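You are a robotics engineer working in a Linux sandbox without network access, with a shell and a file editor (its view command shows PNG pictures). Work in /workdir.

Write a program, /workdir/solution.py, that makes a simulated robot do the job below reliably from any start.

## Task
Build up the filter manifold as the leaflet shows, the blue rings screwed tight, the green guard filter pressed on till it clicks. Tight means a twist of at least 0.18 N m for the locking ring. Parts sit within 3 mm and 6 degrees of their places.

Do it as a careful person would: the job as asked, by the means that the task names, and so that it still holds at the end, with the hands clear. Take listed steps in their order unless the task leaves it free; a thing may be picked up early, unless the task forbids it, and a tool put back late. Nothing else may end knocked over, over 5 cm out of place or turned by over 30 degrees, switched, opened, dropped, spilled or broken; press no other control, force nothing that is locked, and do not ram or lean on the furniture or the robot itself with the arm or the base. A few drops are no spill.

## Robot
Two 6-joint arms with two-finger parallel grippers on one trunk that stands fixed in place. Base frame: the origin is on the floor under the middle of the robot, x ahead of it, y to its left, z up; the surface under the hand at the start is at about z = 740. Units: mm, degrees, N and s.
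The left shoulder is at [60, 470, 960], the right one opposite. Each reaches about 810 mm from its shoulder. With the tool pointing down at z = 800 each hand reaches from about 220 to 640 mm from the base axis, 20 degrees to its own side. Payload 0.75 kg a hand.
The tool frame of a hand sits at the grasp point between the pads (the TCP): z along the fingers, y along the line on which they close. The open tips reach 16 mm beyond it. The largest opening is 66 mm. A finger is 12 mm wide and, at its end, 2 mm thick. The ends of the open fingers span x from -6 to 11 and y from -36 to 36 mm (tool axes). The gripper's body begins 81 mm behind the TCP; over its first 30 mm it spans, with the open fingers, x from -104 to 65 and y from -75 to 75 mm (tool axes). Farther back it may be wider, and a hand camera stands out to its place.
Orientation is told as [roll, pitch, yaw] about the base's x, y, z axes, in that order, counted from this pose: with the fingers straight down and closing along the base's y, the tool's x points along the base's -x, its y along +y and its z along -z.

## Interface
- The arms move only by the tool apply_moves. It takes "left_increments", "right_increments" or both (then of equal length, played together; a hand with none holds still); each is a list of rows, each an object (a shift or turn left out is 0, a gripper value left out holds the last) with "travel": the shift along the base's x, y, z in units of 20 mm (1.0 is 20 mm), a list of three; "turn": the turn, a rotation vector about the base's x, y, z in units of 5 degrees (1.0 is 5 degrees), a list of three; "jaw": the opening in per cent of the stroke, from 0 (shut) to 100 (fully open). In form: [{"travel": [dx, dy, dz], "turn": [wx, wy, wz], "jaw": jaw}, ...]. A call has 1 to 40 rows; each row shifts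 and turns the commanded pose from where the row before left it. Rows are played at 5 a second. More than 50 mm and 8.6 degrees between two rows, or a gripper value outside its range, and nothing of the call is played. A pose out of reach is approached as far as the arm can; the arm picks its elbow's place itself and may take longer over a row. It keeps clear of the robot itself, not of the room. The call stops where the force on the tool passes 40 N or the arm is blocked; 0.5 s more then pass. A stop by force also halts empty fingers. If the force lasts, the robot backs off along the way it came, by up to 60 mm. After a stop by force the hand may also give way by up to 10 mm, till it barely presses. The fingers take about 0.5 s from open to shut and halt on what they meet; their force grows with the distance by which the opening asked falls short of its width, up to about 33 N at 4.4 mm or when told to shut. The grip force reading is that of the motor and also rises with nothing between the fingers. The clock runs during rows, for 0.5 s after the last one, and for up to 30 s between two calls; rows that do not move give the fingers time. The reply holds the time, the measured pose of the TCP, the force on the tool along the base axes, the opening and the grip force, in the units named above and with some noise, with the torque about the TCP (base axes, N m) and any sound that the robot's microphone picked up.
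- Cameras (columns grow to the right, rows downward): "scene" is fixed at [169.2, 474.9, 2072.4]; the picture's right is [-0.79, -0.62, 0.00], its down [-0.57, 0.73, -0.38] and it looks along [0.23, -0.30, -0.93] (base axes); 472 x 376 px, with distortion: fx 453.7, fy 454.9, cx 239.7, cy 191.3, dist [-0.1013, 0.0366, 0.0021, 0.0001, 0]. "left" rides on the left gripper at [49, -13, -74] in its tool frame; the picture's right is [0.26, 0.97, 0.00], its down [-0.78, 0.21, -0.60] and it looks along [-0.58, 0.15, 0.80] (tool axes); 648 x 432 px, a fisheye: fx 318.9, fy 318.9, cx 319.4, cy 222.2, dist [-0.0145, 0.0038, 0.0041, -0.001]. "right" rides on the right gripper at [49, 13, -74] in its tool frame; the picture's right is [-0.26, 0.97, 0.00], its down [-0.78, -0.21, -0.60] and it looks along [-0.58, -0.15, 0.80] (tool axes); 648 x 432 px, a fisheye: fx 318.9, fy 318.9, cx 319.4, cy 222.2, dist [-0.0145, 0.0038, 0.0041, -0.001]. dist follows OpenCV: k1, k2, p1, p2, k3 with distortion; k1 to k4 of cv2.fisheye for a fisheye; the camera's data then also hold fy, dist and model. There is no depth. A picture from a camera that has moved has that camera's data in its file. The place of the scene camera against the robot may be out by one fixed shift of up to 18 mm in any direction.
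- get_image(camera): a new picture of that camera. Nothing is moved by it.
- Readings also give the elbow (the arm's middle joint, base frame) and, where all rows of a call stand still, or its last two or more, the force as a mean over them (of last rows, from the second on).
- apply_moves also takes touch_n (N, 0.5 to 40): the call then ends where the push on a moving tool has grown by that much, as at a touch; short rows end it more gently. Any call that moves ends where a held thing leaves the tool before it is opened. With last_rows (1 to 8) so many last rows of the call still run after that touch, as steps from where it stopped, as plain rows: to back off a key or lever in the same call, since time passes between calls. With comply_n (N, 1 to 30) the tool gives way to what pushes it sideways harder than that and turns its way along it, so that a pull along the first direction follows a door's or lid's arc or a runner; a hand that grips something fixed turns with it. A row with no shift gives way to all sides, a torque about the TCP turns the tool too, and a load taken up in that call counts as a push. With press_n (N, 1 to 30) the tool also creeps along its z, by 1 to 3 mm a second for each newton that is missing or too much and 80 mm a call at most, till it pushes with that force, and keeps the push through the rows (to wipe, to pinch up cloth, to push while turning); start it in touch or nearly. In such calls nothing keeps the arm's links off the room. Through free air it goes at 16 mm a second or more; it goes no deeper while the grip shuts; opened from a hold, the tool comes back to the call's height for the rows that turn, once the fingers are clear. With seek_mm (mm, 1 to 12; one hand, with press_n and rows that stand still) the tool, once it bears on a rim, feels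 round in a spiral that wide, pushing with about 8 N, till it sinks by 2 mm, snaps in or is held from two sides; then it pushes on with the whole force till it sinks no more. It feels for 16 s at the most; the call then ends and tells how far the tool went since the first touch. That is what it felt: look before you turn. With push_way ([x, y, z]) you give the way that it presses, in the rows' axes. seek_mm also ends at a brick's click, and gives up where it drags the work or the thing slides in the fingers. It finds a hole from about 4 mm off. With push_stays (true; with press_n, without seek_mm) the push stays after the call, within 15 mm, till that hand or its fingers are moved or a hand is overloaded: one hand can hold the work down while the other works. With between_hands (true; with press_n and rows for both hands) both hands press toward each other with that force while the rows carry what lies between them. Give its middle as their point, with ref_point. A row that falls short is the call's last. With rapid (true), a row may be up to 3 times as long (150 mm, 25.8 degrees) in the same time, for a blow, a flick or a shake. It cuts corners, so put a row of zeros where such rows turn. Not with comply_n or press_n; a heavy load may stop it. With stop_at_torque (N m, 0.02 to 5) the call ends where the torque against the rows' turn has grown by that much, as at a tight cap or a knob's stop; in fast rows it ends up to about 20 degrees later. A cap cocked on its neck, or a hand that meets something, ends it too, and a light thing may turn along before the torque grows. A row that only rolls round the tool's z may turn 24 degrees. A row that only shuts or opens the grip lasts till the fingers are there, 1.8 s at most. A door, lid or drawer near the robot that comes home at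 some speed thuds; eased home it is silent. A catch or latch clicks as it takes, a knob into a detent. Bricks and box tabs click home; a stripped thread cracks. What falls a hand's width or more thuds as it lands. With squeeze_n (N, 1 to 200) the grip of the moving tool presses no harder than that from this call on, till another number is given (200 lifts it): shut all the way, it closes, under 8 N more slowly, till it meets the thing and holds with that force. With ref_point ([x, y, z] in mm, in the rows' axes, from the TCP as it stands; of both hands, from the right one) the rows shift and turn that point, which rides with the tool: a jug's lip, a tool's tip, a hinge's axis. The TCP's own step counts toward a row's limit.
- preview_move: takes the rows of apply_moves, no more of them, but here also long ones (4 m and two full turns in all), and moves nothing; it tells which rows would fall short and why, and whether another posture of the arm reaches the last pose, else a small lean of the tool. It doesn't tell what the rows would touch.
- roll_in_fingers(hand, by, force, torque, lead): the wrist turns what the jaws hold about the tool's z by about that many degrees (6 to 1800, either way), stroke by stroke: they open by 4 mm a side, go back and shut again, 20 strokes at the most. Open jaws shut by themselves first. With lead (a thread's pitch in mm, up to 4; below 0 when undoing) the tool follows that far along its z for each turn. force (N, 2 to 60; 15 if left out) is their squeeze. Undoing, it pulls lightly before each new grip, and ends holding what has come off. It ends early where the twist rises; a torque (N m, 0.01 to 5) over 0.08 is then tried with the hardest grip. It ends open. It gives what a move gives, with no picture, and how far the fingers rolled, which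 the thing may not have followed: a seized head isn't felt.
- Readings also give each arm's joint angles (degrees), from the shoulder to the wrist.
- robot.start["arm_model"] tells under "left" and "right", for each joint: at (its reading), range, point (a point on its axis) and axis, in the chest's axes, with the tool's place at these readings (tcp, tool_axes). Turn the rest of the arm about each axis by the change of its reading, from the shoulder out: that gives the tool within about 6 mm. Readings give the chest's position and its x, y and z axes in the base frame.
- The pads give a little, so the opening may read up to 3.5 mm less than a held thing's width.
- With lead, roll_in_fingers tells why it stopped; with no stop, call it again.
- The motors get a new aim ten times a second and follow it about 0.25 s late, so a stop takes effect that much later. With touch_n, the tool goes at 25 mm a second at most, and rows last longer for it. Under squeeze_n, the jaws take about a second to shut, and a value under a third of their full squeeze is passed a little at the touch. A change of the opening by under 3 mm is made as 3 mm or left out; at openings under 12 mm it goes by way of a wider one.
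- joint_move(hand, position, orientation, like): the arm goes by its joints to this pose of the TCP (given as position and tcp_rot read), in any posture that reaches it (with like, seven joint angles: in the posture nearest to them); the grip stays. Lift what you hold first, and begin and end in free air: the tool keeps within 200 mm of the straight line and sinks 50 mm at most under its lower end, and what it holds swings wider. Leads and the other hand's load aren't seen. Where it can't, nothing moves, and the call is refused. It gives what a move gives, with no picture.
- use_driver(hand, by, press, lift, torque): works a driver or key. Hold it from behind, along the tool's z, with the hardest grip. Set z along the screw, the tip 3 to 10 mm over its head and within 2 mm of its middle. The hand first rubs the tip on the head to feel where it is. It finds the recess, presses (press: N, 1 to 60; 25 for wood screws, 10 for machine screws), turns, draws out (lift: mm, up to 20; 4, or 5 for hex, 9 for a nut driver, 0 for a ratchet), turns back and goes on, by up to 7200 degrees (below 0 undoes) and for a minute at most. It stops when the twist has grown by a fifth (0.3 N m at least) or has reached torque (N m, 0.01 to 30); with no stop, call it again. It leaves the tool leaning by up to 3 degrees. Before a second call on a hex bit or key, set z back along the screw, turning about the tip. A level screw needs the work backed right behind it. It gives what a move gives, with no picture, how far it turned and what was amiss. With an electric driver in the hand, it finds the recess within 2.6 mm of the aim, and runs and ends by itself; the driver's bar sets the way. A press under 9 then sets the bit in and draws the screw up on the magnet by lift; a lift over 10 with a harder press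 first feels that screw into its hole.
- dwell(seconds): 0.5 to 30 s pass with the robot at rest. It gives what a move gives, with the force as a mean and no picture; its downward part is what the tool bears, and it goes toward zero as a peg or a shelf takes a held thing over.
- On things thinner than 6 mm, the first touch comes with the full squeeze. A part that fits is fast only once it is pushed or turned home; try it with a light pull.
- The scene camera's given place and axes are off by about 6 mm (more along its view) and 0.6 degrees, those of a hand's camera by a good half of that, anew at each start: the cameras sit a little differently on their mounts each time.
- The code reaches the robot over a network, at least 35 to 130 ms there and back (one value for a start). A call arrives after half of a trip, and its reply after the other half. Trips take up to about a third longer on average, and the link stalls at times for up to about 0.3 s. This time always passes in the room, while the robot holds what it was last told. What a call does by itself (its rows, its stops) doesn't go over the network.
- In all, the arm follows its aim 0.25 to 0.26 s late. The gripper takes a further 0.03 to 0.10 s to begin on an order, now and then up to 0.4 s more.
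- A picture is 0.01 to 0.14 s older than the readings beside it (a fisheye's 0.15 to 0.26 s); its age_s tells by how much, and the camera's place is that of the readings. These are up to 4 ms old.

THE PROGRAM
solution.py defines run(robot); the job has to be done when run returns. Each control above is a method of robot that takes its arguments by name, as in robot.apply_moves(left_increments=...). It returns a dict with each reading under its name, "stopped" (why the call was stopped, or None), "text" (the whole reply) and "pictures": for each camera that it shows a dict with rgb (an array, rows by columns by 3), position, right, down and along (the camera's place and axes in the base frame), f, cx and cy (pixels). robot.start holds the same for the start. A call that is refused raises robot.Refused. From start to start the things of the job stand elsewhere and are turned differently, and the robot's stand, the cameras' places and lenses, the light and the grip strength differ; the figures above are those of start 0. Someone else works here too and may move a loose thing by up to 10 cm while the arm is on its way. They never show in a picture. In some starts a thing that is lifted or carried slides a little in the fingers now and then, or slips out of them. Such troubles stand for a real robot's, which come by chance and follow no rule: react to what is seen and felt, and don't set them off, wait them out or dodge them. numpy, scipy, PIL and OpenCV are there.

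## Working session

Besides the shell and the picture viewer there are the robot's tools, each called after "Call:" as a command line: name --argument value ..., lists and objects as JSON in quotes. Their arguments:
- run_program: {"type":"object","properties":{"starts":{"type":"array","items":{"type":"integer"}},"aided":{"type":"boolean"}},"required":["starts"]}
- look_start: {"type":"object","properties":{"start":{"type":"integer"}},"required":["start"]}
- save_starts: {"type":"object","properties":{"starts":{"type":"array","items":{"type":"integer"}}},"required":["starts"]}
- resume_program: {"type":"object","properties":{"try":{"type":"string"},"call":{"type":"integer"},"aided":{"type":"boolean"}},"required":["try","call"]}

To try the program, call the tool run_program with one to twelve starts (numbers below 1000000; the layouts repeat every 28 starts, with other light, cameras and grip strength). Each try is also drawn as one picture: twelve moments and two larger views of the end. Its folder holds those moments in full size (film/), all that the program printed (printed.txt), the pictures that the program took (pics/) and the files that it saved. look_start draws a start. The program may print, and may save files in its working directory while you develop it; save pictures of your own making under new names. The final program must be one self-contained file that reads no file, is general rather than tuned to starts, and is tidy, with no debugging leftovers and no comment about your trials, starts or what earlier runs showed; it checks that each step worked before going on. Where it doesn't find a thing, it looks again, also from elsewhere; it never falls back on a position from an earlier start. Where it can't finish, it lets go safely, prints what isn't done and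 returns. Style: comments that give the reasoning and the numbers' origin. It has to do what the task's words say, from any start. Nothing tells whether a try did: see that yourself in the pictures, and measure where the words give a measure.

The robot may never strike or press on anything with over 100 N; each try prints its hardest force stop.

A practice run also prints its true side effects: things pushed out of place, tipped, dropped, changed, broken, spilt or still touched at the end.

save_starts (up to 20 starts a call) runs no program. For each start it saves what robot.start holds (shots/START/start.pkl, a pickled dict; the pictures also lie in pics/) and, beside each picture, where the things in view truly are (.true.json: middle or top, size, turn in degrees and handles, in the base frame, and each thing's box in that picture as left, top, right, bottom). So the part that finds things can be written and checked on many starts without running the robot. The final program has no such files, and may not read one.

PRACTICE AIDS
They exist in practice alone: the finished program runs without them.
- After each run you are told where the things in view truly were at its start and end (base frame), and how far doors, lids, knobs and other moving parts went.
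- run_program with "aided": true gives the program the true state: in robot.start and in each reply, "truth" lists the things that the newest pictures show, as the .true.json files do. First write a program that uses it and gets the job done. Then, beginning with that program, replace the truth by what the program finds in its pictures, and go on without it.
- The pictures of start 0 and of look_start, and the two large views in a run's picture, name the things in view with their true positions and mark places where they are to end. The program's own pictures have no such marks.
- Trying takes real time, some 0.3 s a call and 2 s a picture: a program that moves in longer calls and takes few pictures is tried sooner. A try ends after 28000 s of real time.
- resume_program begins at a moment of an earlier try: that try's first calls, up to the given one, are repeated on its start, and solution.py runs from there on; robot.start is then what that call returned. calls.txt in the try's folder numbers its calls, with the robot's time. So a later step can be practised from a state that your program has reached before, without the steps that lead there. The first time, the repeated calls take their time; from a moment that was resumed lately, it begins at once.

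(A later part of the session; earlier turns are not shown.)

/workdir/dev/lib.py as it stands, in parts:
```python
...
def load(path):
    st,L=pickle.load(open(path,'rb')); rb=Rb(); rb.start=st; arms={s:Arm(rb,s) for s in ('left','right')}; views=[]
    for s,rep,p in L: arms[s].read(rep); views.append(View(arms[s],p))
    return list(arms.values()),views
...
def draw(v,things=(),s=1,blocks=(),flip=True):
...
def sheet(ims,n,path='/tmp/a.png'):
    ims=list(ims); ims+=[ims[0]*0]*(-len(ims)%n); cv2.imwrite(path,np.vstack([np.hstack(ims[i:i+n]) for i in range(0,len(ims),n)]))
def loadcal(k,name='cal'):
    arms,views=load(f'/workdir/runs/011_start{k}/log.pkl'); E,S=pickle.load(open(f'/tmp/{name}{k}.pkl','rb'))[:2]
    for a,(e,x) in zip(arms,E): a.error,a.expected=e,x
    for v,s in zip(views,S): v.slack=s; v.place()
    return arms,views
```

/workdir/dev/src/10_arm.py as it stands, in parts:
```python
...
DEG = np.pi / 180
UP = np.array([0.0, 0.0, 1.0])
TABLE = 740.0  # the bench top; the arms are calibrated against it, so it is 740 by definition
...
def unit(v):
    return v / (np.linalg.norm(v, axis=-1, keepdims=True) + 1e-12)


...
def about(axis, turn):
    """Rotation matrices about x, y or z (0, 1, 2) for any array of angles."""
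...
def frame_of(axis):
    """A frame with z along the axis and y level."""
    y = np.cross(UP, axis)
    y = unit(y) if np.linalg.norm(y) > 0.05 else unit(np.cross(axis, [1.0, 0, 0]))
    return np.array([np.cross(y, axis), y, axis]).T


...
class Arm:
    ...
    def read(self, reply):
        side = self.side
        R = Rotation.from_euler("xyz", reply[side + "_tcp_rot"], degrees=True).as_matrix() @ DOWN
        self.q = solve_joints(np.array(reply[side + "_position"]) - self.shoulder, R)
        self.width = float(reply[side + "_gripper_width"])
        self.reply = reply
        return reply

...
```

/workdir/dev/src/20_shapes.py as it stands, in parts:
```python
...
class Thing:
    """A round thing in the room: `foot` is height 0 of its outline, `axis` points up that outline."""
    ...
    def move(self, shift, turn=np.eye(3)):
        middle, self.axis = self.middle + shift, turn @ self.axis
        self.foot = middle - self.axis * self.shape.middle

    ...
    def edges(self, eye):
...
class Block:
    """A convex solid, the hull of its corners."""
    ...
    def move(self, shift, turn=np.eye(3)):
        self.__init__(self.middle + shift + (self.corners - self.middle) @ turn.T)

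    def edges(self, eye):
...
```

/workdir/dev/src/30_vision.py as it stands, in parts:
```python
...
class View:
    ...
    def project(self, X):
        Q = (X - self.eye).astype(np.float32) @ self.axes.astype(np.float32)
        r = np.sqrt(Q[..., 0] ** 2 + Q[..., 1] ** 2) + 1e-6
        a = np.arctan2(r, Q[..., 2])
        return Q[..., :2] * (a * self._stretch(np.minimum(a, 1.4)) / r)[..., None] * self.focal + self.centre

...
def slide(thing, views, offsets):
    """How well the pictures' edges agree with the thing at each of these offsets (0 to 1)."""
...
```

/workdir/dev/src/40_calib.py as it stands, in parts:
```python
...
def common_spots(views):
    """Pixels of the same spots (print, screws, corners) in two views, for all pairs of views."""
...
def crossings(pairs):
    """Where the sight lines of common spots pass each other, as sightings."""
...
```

View /tmp/a.png

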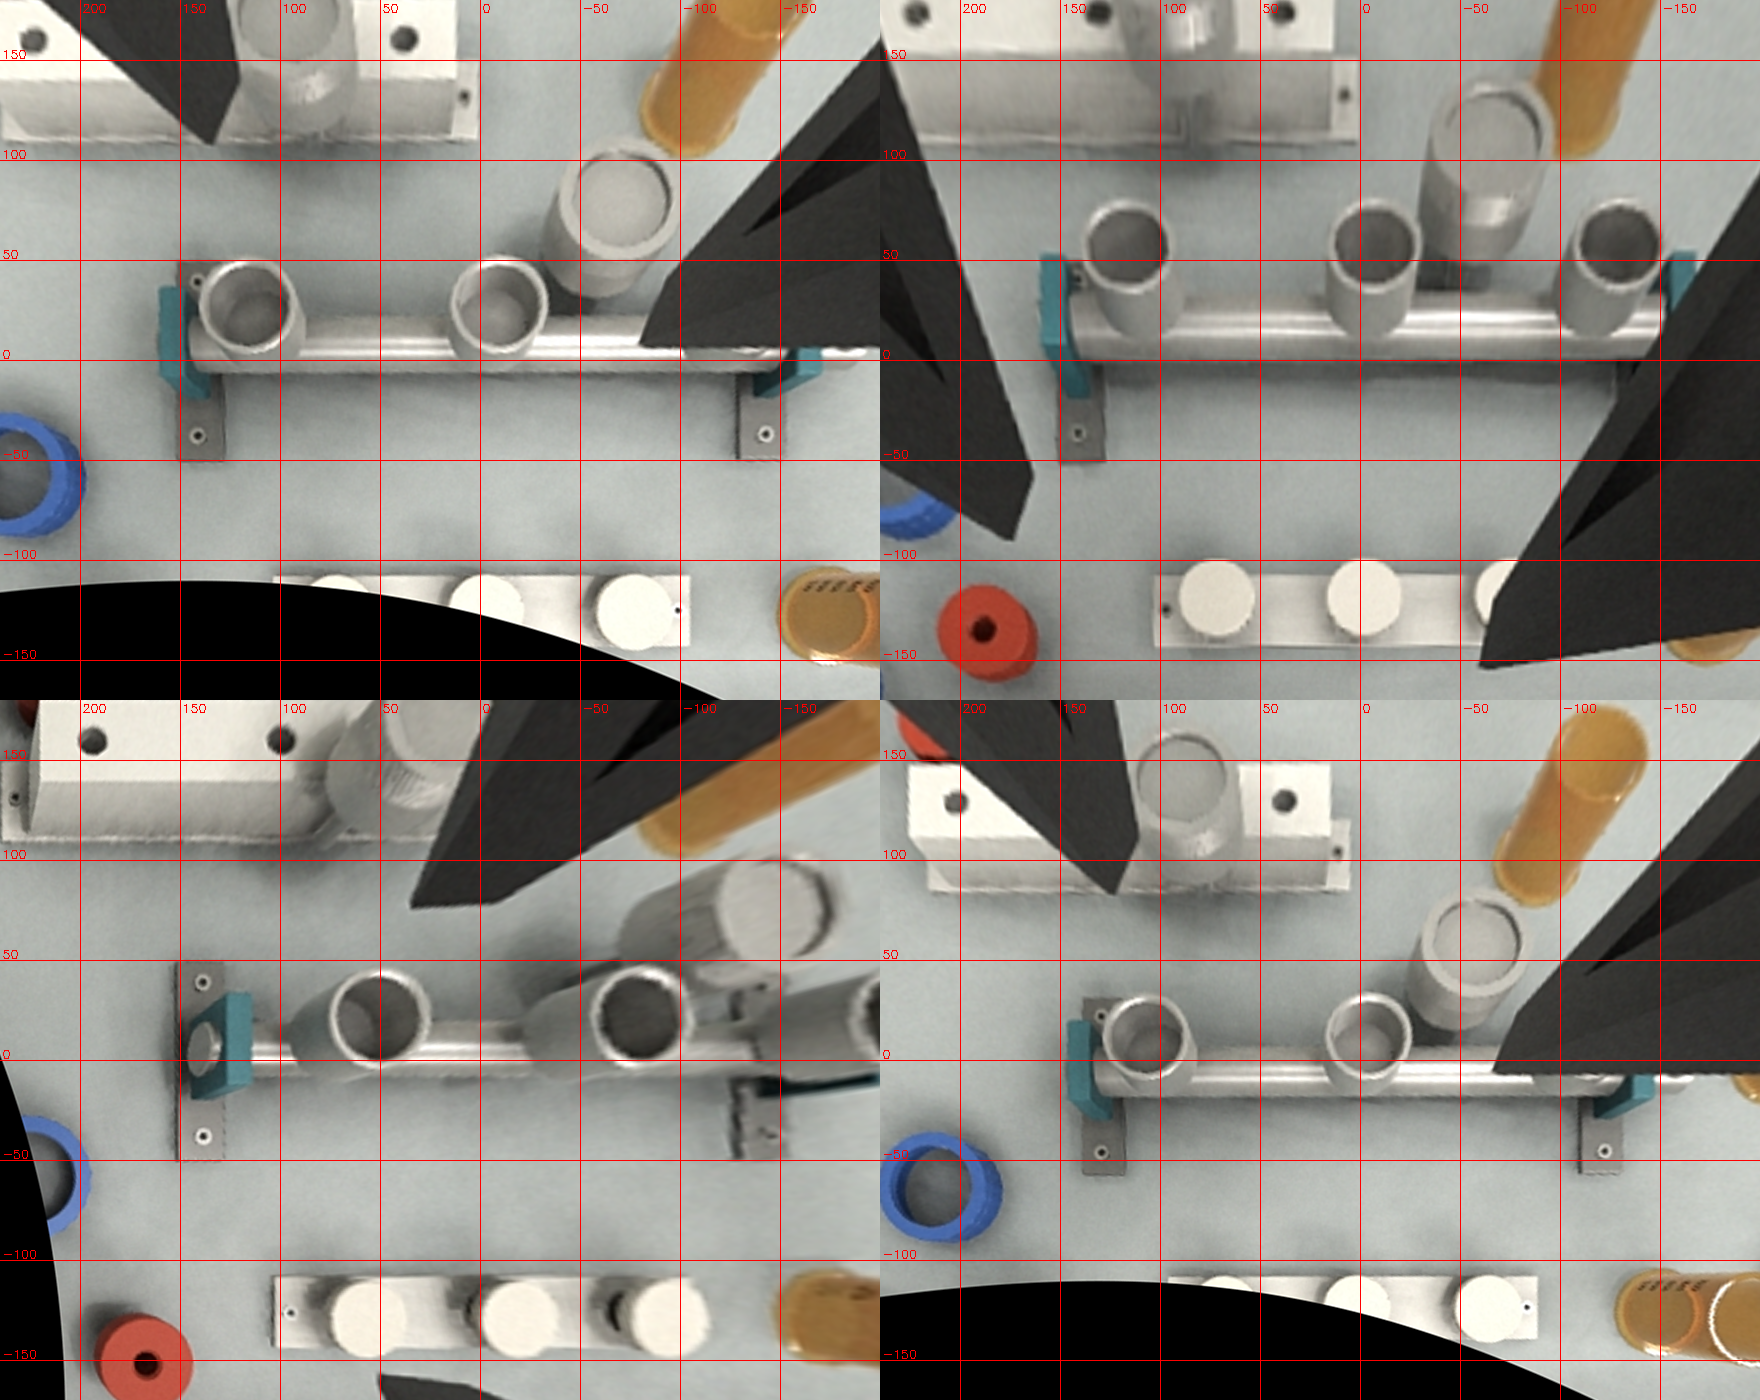

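```bash
cd /workdir; cat >> dev/src/45_find.py <<'E'


def fixtures(origin, frame):
    """The manifold's body, the frit stand and the rack, which are screwed down as one set.

    Measured in pictures, in mm from the bench under the middle cup, y leading away from the nipple."""
    tube = [(13 * np.cos(a), y, 28 + 13 * np.sin(a)) for a in (np.arange(8) + 0.5) * 45 * DEG
            for y in (-170, 150)]
    solids = [tube, box((-143, -107), (-104, 104), (0, 4)),
              box((112, 148), (15, 225), (0, 36)), box((107, 153), (1, 239), (0, 5.7))]
    for y in (-140, 140):
        solids += [box((-50, 50), (y - 12, y + 12), (0, 5)), box((-20, 20), (y - 5, y + 5), (0, 48))]
    solids += [box((-131, -119), (y - 6, y + 6), (0, 13.5)) for y in (-70, 0, 70)]
    return [Block(origin + np.array(corners) @ frame.T) for corners in solids]


def spots_in_room(pairs):
    """Where the common spots are whose sight lines meet within a pixel."""
    return np.vstack([X[np.abs(offset) < 1] for _, _, X, _, offset, _ in crossings(pairs)])


LEAFLET = 392.0, 300.0


def find_leaflet(views, pairs):
    """The leaning card behind the work: the plane of its print, then its edges."""
    spots = spots_in_room(pairs)
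    spots = spots[(spots[:, 2] > TABLE + 15) & (spots[:, 2] < TABLE + 300) & (np.abs(spots[:, 1]) < 550)]
    normals = np.array([about(2, yaw) @ about(1, -tilt) @ UP for yaw in np.arange(-40, 41, 2) * DEG
                        for tilt in np.arange(50, 81, 2) * DEG])
    counts = np.array([np.bincount(np.clip(-(spots @ n) / 6 + 200, 0, 500).astype(int), minlength=501)
                       for n in normals])
    best, layer = np.unravel_index(counts.argmax(), counts.shape)
    normal, depth = normals[best], (199.5 - layer) * 6
    for _ in range(3):
        on = spots[np.abs(spots @ normal - depth) < 4]
        fitted = np.linalg.svd(on - on.mean(0), full_matrices=False)[2][2]
        normal = fitted * np.sign(fitted @ normal)
        depth = on.mean(0) @ normal
    frame = frame_of(normal)  # x runs down the card
    foot = on.mean(0) + frame[:, 0] * (TABLE - on[:, 2].mean()) / frame[2, 0]
    card = Block(foot + box((-LEAFLET[1], 0), (-LEAFLET[0] / 2, LEAFLET[0] / 2), (-2, 0)) @ frame.T)
    shifts = np.arange(-120, 121, 2.0)[:, None] * frame[:, 1]
    card.move(shifts[slide(card, views, shifts).argmax()])
    fit(card, views, spread=(3, 3, 3), tilt=0.02, reaches=(4, 2))
    return card,on,frame,foot
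E
cat > /tmp/t2.py <<'E'
exec(open('/workdir/dev/lib.py').read())
ims=[]
for k in (0,31):
    arms,views=loadcal(k,'fine'); known=[Thing(*t) for t in pickle.load(open(f'/tmp/fine{k}.pkl','rb'))[2]]
    cups=sorted([t for t in known if t.kind=='cup'],key=lambda t:t.foot[1])
    o=np.mean([c.foot for c in cups],0); o[2]=740; y=unit((cups[2].foot-cups[0].foot)*(1,1,0)); F=np.array([np.cross(y,UP),y,UP]).T
    B=fixtures(o,F); card,on,fr,foot=find_leaflet(views,common_spots(views)); print(len(on),card.score,card.corners,fr, np.percentile((on-foot)@fr,[0,2,98,100],axis=0))
    for i in ((3,6,17) if k==0 else (7,13,6)): ims.append(draw(views[i],known,1.4,B+[card]))
sheet(ims,2)
E
python3 /tmp/t2.py
```

```text
1730 0.5149066502559483 [[ 931.84  175.2   999.39]
 [ 930.14  175.51 1000.39]
 [ 860.94 -210.33  998.34]
 [ 859.24 -210.02  999.34]
 [ 783.93  203.11  739.89]
 [ 782.22  203.42  740.89]
 [ 713.03 -182.43  738.84]
 [ 711.33 -182.12  739.84]] [[-0.5  -0.18 -0.85]
 [ 0.09 -0.98  0.16]
 [-0.86  0.    0.5 ]] [[-302.57 -217.55   -3.87]
 [-291.9  -164.49   -2.96]
 [ -20.47  169.59    2.95]
 [ -20.01  183.99    3.86]]
1951 0.5194517595088203 [[ 876.14  133.34  999.69]
 [ 874.44  133.58 1000.7 ]
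 [ 820.47 -254.68  997.99]
 [ 818.77 -254.44  999.01]
 [ 725.33  156.11  741.35]
 [ 723.62  156.35  742.37]
 [ 669.66 -231.92  739.66]
 [ 667.95 -231.68  740.67]] [[-0.5  -0.14 -0.86]
 [ 0.07 -0.99  0.12]
 [-0.87  0.    0.5 ]] [[-303.68 -217.88   -3.87]
 [-293.72 -197.95   -2.8 ]
 [ -20.85  177.59    2.97]
 [ -19.82  193.2     3.99]]
```

View /tmp/a.png

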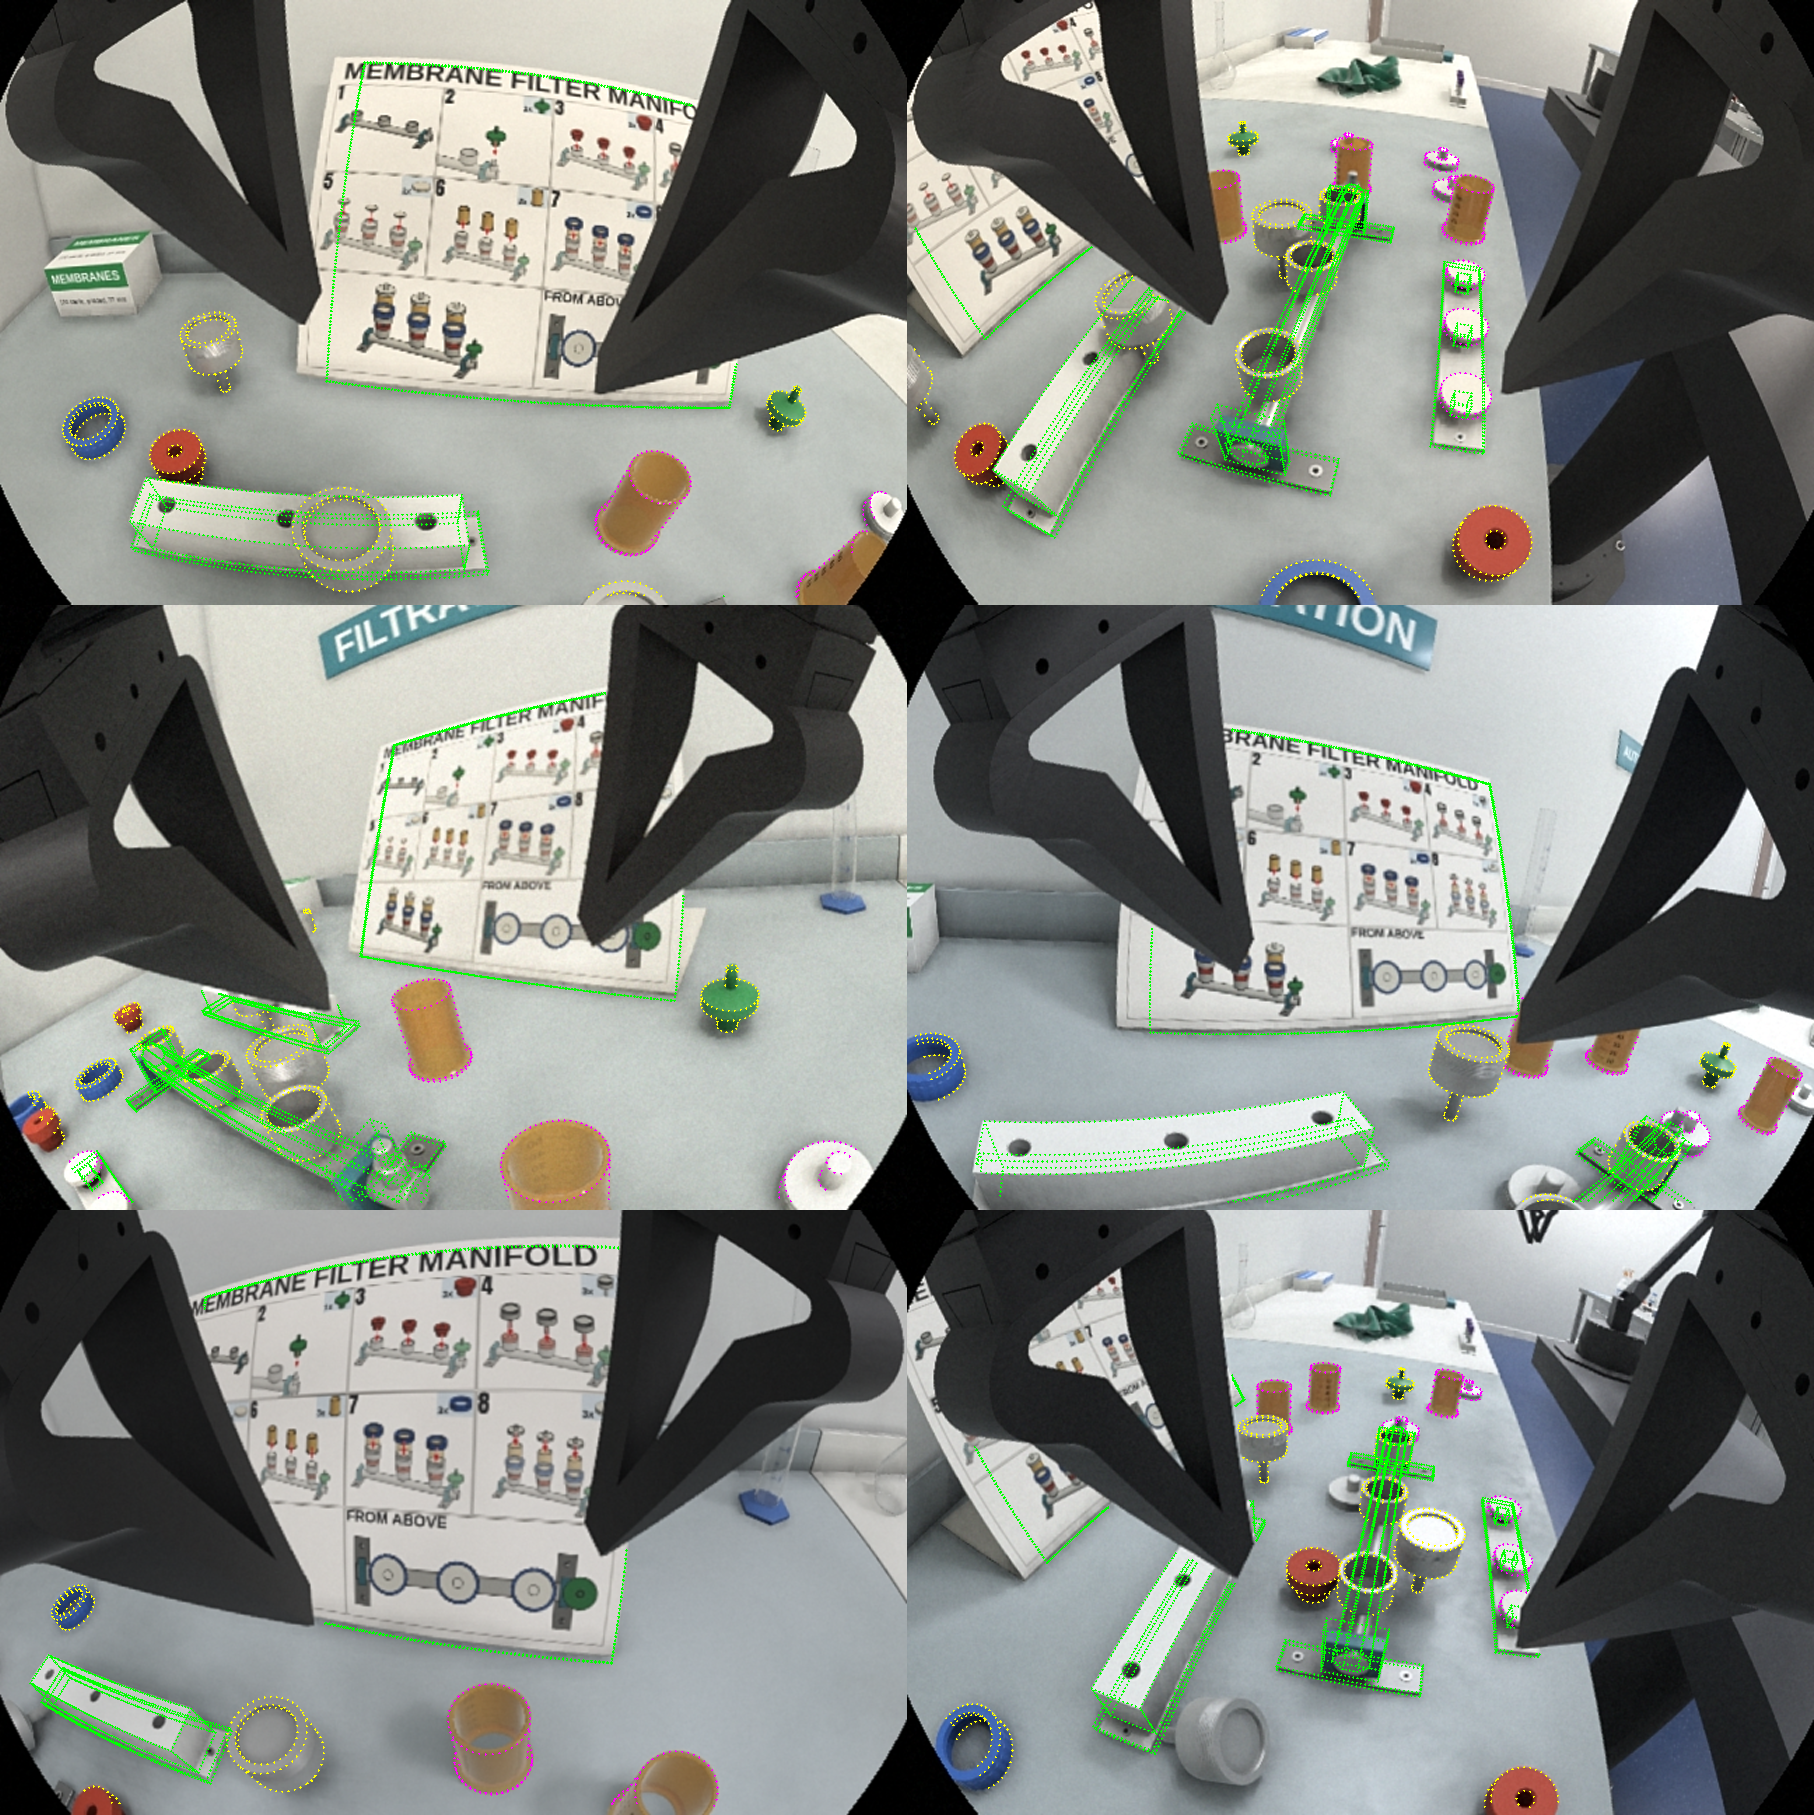

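```bash
cd /workdir; cat > /tmp/t2.py <<'E'
exec(open('/workdir/dev/lib.py').read())
ims=[]
for k in (0,31):
    arms,views=loadcal(k,'fine'); known=[Thing(*t) for t in pickle.load(open(f'/tmp/fine{k}.pkl','rb'))[2]]
    cups=sorted([t for t in known if t.kind=='cup'],key=lambda t:t.foot[1])
    o=np.mean([c.foot for c in cups],0); o[2]=740; y=unit((cups[2].foot-cups[0].foot)*(1,1,0)); F=np.array([np.cross(y,UP),y,UP]).T
    x0,x1,y0,y1,s=-260,560,-720,720,1
    xs,ys=np.meshgrid(np.arange(x1,x0,-1/s),np.arange(y1,y0,-1/s),indexing='ij')
    X=o+np.dstack([xs,ys,0*xs])@F.T; best=np.full(xs.shape,1e9); im=np.zeros(xs.shape+(3,),np.uint8)
    for v in views:
        U=v.project(X); ok=cv2.remap(v.free,U,None,cv2.INTER_NEAREST)>0; d=np.where(ok,np.linalg.norm(X-v.eye,axis=2),2e9)
        m=d<best; im[m]=cv2.remap(v.rgb[...,::-1].copy(),U,None,cv2.INTER_LINEAR)[m]; best=np.minimum(best,d)
    for gx in range(-200,x1,100): cv2.line(im,(0,int((x1-gx)*s)),(im.shape[1],int((x1-gx)*s)),(0,0,255),1); cv2.putText(im,str(gx),(2,int((x1-gx)*s)-2),0,.4,(0,0,255))
    for gy in range(-700,y1,100): cv2.line(im,(int((y1-gy)*s),0),(int((y1-gy)*s),im.shape[0]),(0,0,255),1); cv2.putText(im,str(gy),(int((y1-gy)*s)+2,12),0,.4,(0,0,255))
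    ims.append(im)
    pairs=common_spots(views); card,on,fr,foot=find_leaflet(views,pairs); R=[]
    for w in range(412,440,4):
        for h in range(300,324,4):
            c=Block(foot+box((-h,-2),(-w/2,w/2),(-2,0))@fr.T); R.append((slide(c,views,np.arange(-60,61,2.)[:,None]*fr[:,1]).max().round(3),w,h))
    print(sorted(R)[-4:])
sheet(ims,1)
E
python3 /tmp/t2.py
```

```text
[(np.float32(0.588), 424, 304), (np.float32(0.607), 420, 304), (np.float32(0.612), 420, 308), (np.float32(0.626), 424, 308)]
[(np.float32(0.656), 416, 308), (np.float32(0.687), 420, 304), (np.float32(0.701), 420, 308), (np.float32(0.721), 424, 308)]
```

View /tmp/a.png

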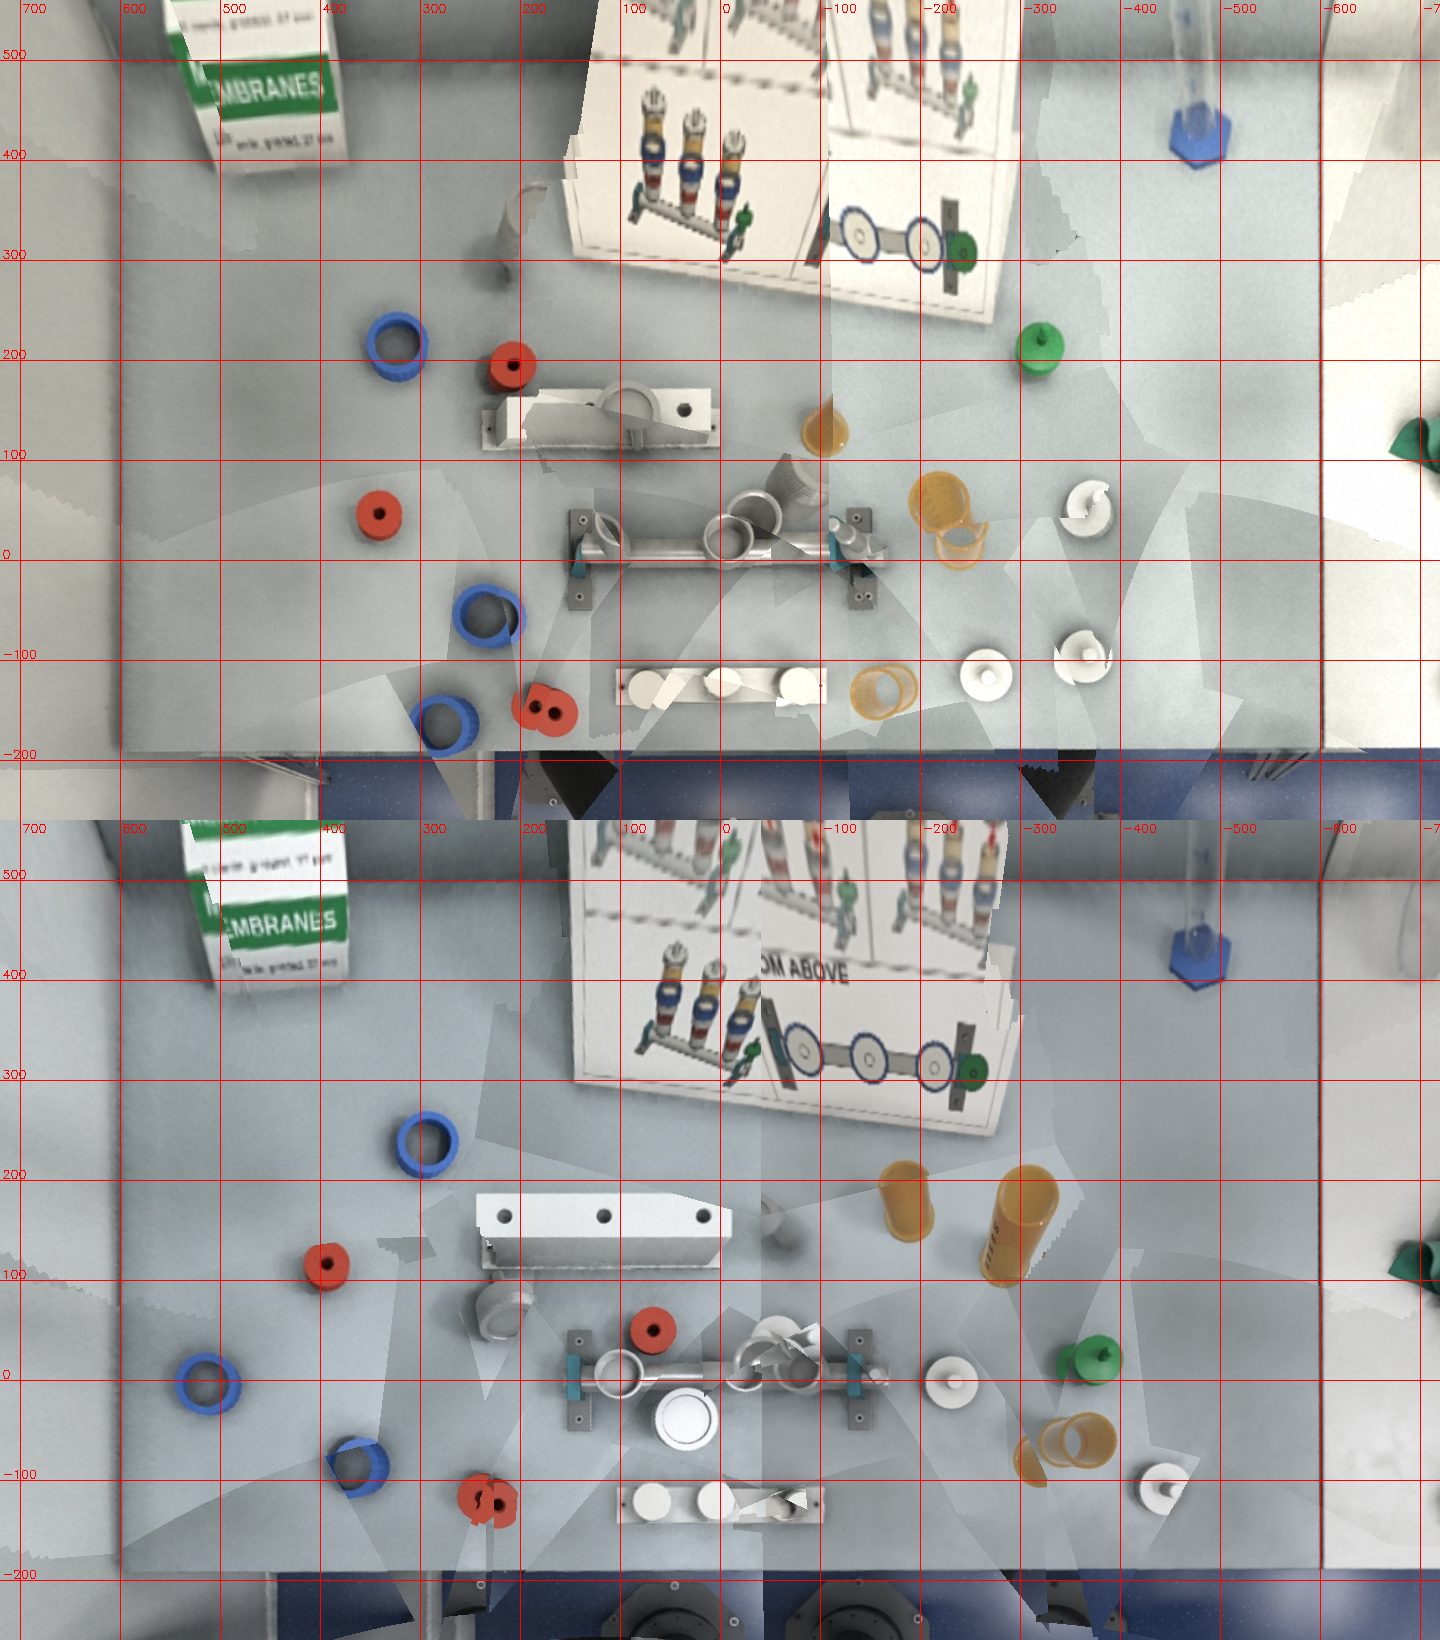

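```bash
cd /workdir; ls runs/008_start0 runs/008_start0/pics | head -40; cat > /tmp/t3.py <<'E'
exec(open('/workdir/dev/lib.py').read())
fs=sorted(glob.glob('runs/008_start0/pics/*.png'))
print(len(fs))
sheet([cv2.resize(cv2.imread(f)[::-1,::-1],(648,432)) for f in fs[:12] if 'scene' not in f][:9],3)
E
python3 /tmp/t3.py; sed -n 1,60p runs/008_start0/solution.py | tail -30
```

```text
runs/008_start0:
calls.txt
film
film.png
log.pkl
pics
printed.txt
solution.py

runs/008_start0/pics:
000_left.json
000_left.png
000_right.json
000_right.png
000_scene.json
000_scene.png
006_left.json
006_left.png
009_left.json
009_left.png
012_left.json
012_left.png
016_left.json
016_left.png
019_left.json
019_left.png
023_left.json
023_left.png
026_left.json
026_left.png
029_left.json
029_left.png
033_right.json
033_right.png
036_right.json
036_right.png
040_right.json
040_right.png
043_right.json
043_right.png
35
SH={'left':np.array([60.,470,960]),'right':np.array([60.,-470,960])}
def rx(a): c,s=np.cos(a),np.sin(a); return np.array([[1,0,0],[0,c,-s],[0,s,c]])
def ry(a): c,s=np.cos(a),np.sin(a); return np.array([[c,0,s],[0,1,0],[-s,0,c]])
def rz(a): c,s=np.cos(a),np.sin(a); return np.array([[c,-s,0],[s,c,0],[0,0,1]])
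TOOL=np.array([[0,0,1.],[0,1,0],[-1,0,0]])
def fk(side,q):
    m=-1 if side=='left' else 1
    q=np.radians(q)
    A=rz(m*q[0])@ry(q[1]); e=SH[side]+A@[60,0,300]
    B=A@ry(q[2]-np.pi/2); w=e+B@[300,0,0]
    C=B@rx(m*q[3])@ry(q[4])@rx(m*q[5])
    return w+C@[199.7,0,0],C@TOOL
def ik(side,p,R):
    m=-1 if side=='left' else 1
    w=p-199.7*R[:,2]-SH[side]; d=np.linalg.norm(w); U=np.hypot(60,300)
    if d>U+300: return None
    q0=np.arctan2(w[1],w[0]); rad=np.hypot(w[0],w[1])
    a=np.arccos((U*U+d*d-300*300)/(2*U*d)); b=np.arccos((U*U+300*300-d*d)/(2*U*300))
    q1=np.arctan2(rad,w[2])-a-np.arctan2(60,300); q2=np.pi-b+np.arctan2(60,300)
    M=(rz(q0)@ry(q1+q2-np.pi/2)).T@R@TOOL.T
    q4=np.arccos(np.clip(M[0,0],-1,1)); q3=np.arctan2(M[1,0],-M[2,0]); q5=np.arctan2(M[0,1],M[0,2])
    return np.degrees([m*q0,q1,q2,m*q3,q4,m*q5])
def pose(az,tilt,roll=0):
    return rz(np.radians(az))@ry(-np.radians(tilt))@R0@rz(np.radians(roll))
def run(robot):
    L=Arm(robot,'left'); Rr=Arm(robot,'right')
    def snap(A,tag):
        rep=robot.dwell(seconds=0.5); r=robot.get_image(camera=A.side); LOG.append((A.side,tag,rep,r))
    Rr.go([420,-330,900],pose(0,0)); L.go([450,480,900],pose(0,0))
    for A in (L,Rr):
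```

View /tmp/a.png

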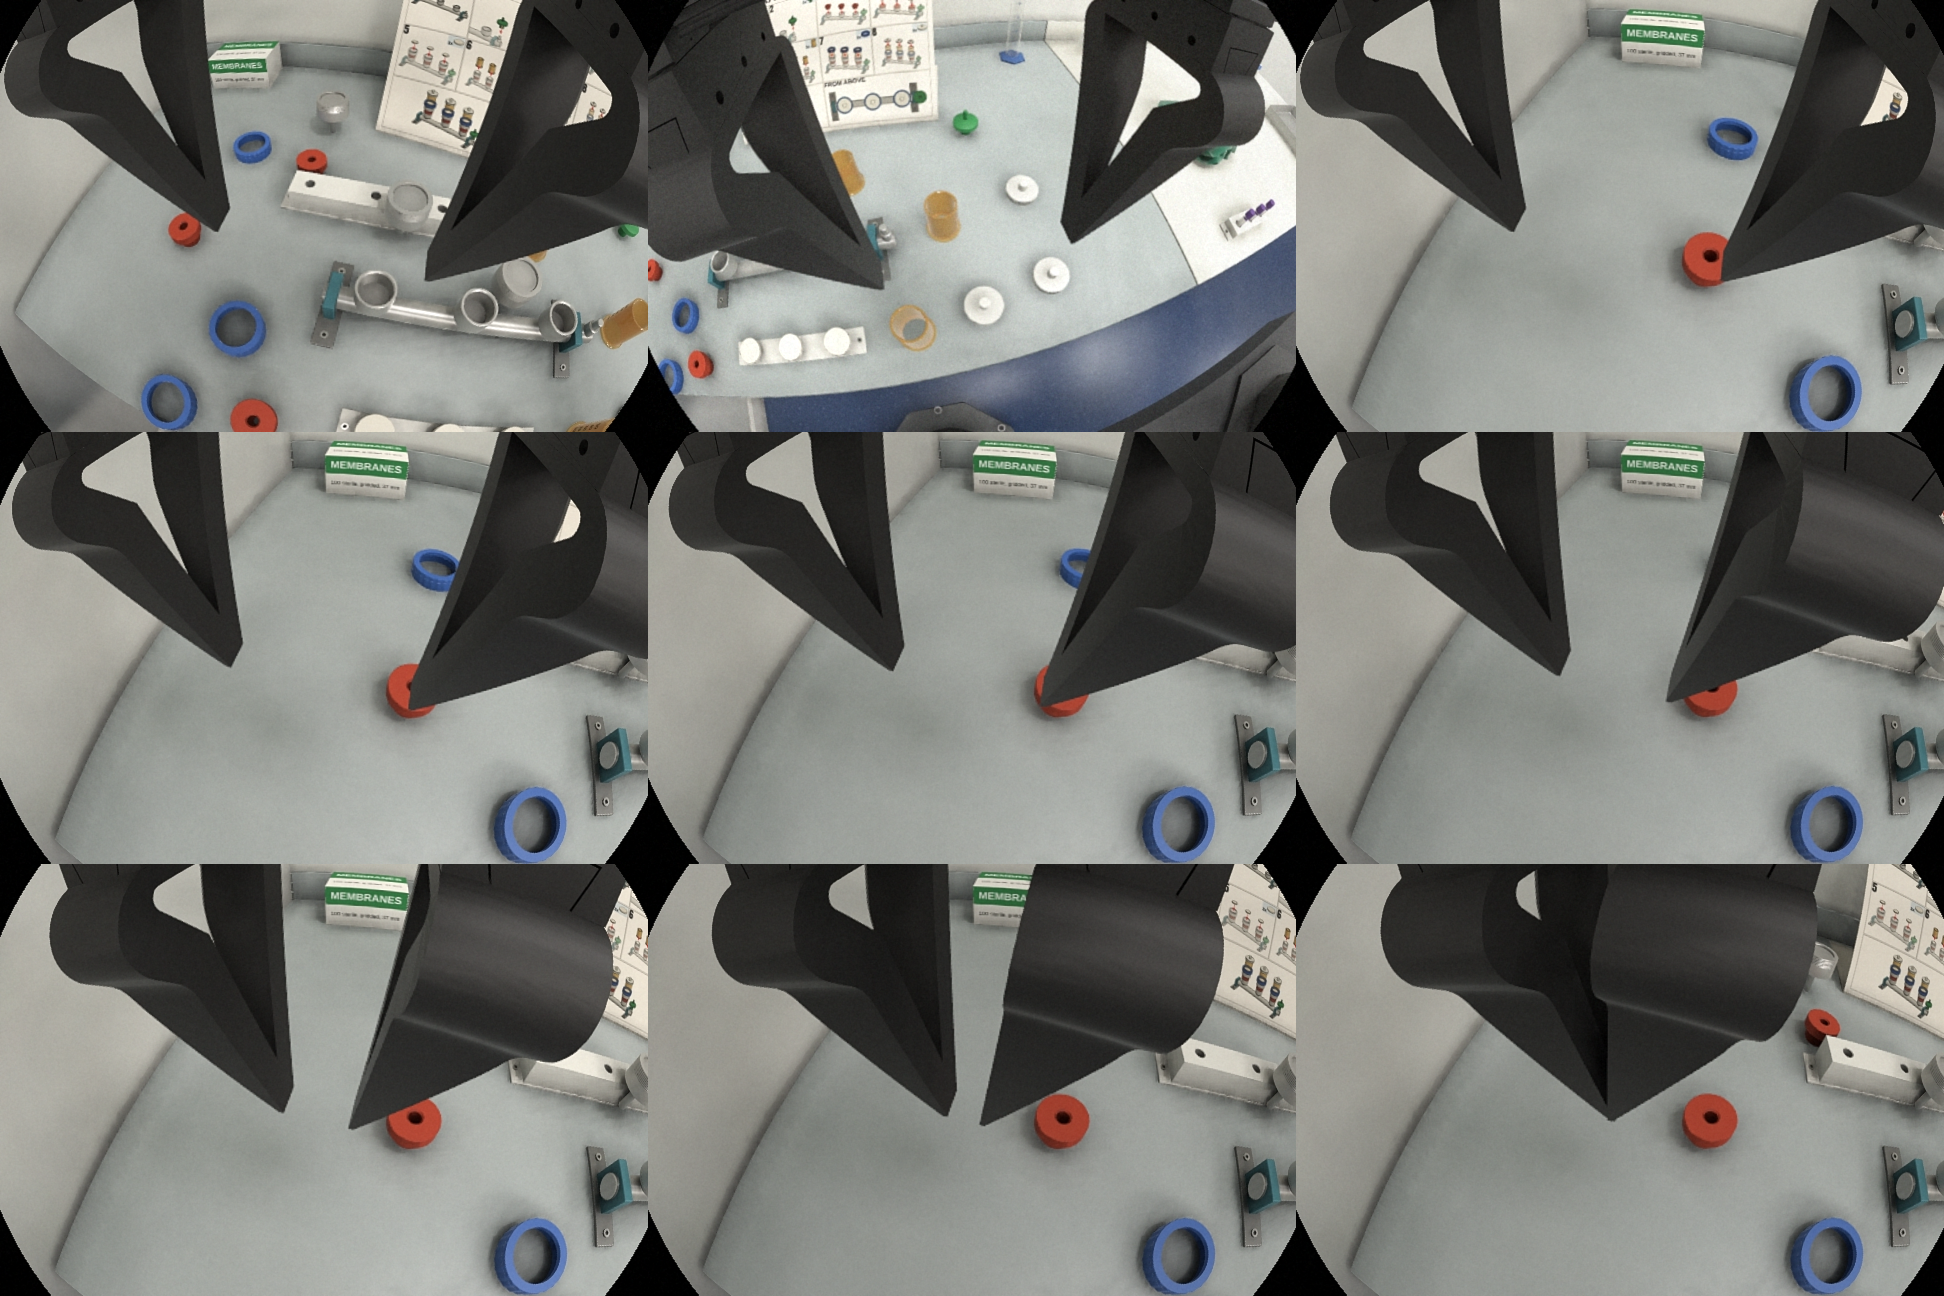

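```bash
cd /workdir; sed -n 60,90p runs/008_start0/solution.py; cat > /tmp/t3.py <<'E'
exec(open('/workdir/dev/lib.py').read())
st,L=pickle.load(open('runs/008_start0/log.pkl','rb')); print([(l[0],l[1]) for l in L])
fs=sorted(glob.glob('runs/008_start0/pics/*.png'))[-16:]
sheet([cv2.resize(cv2.imread(f)[::-1,::-1],(486,324)) for f in fs],4)
E
python3 /tmp/t3.py
```

```text
    for A in (L,Rr):
        for j in (100,85,70,50,30,15,0,100):
            A.go(A.cp,A.cR,jaw=j); snap(A,'jaw')
    Rr.go([400,-200,1000],pose(70,30))
    for tilt in (0,50):
        for roll in ((-120,-80,-40,0,40,80,120) if tilt==0 else (-135,-90,-45,0,45,90,135)):
            L.go([430,60,900 if tilt==0 else 930],pose(-40,tilt+12,roll),astep=8); snap(Rr,'grip')
    L.go([430,60,900],pose(-40,12,0),jaw=0);snap(Rr,'grip0')
    L.go([430,60,900],pose(-40,12,70),jaw=0);snap(Rr,'grip0')
    save()Traceback (most recent call last):
  File "/tmp/t3.py", line 2, in <module>
    st,L=pickle.load(open('runs/008_start0/log.pkl','rb')); print([(l[0],l[1]) for l in L])
    ^^^^
ValueError: too many values to unpack (expected 2)
```

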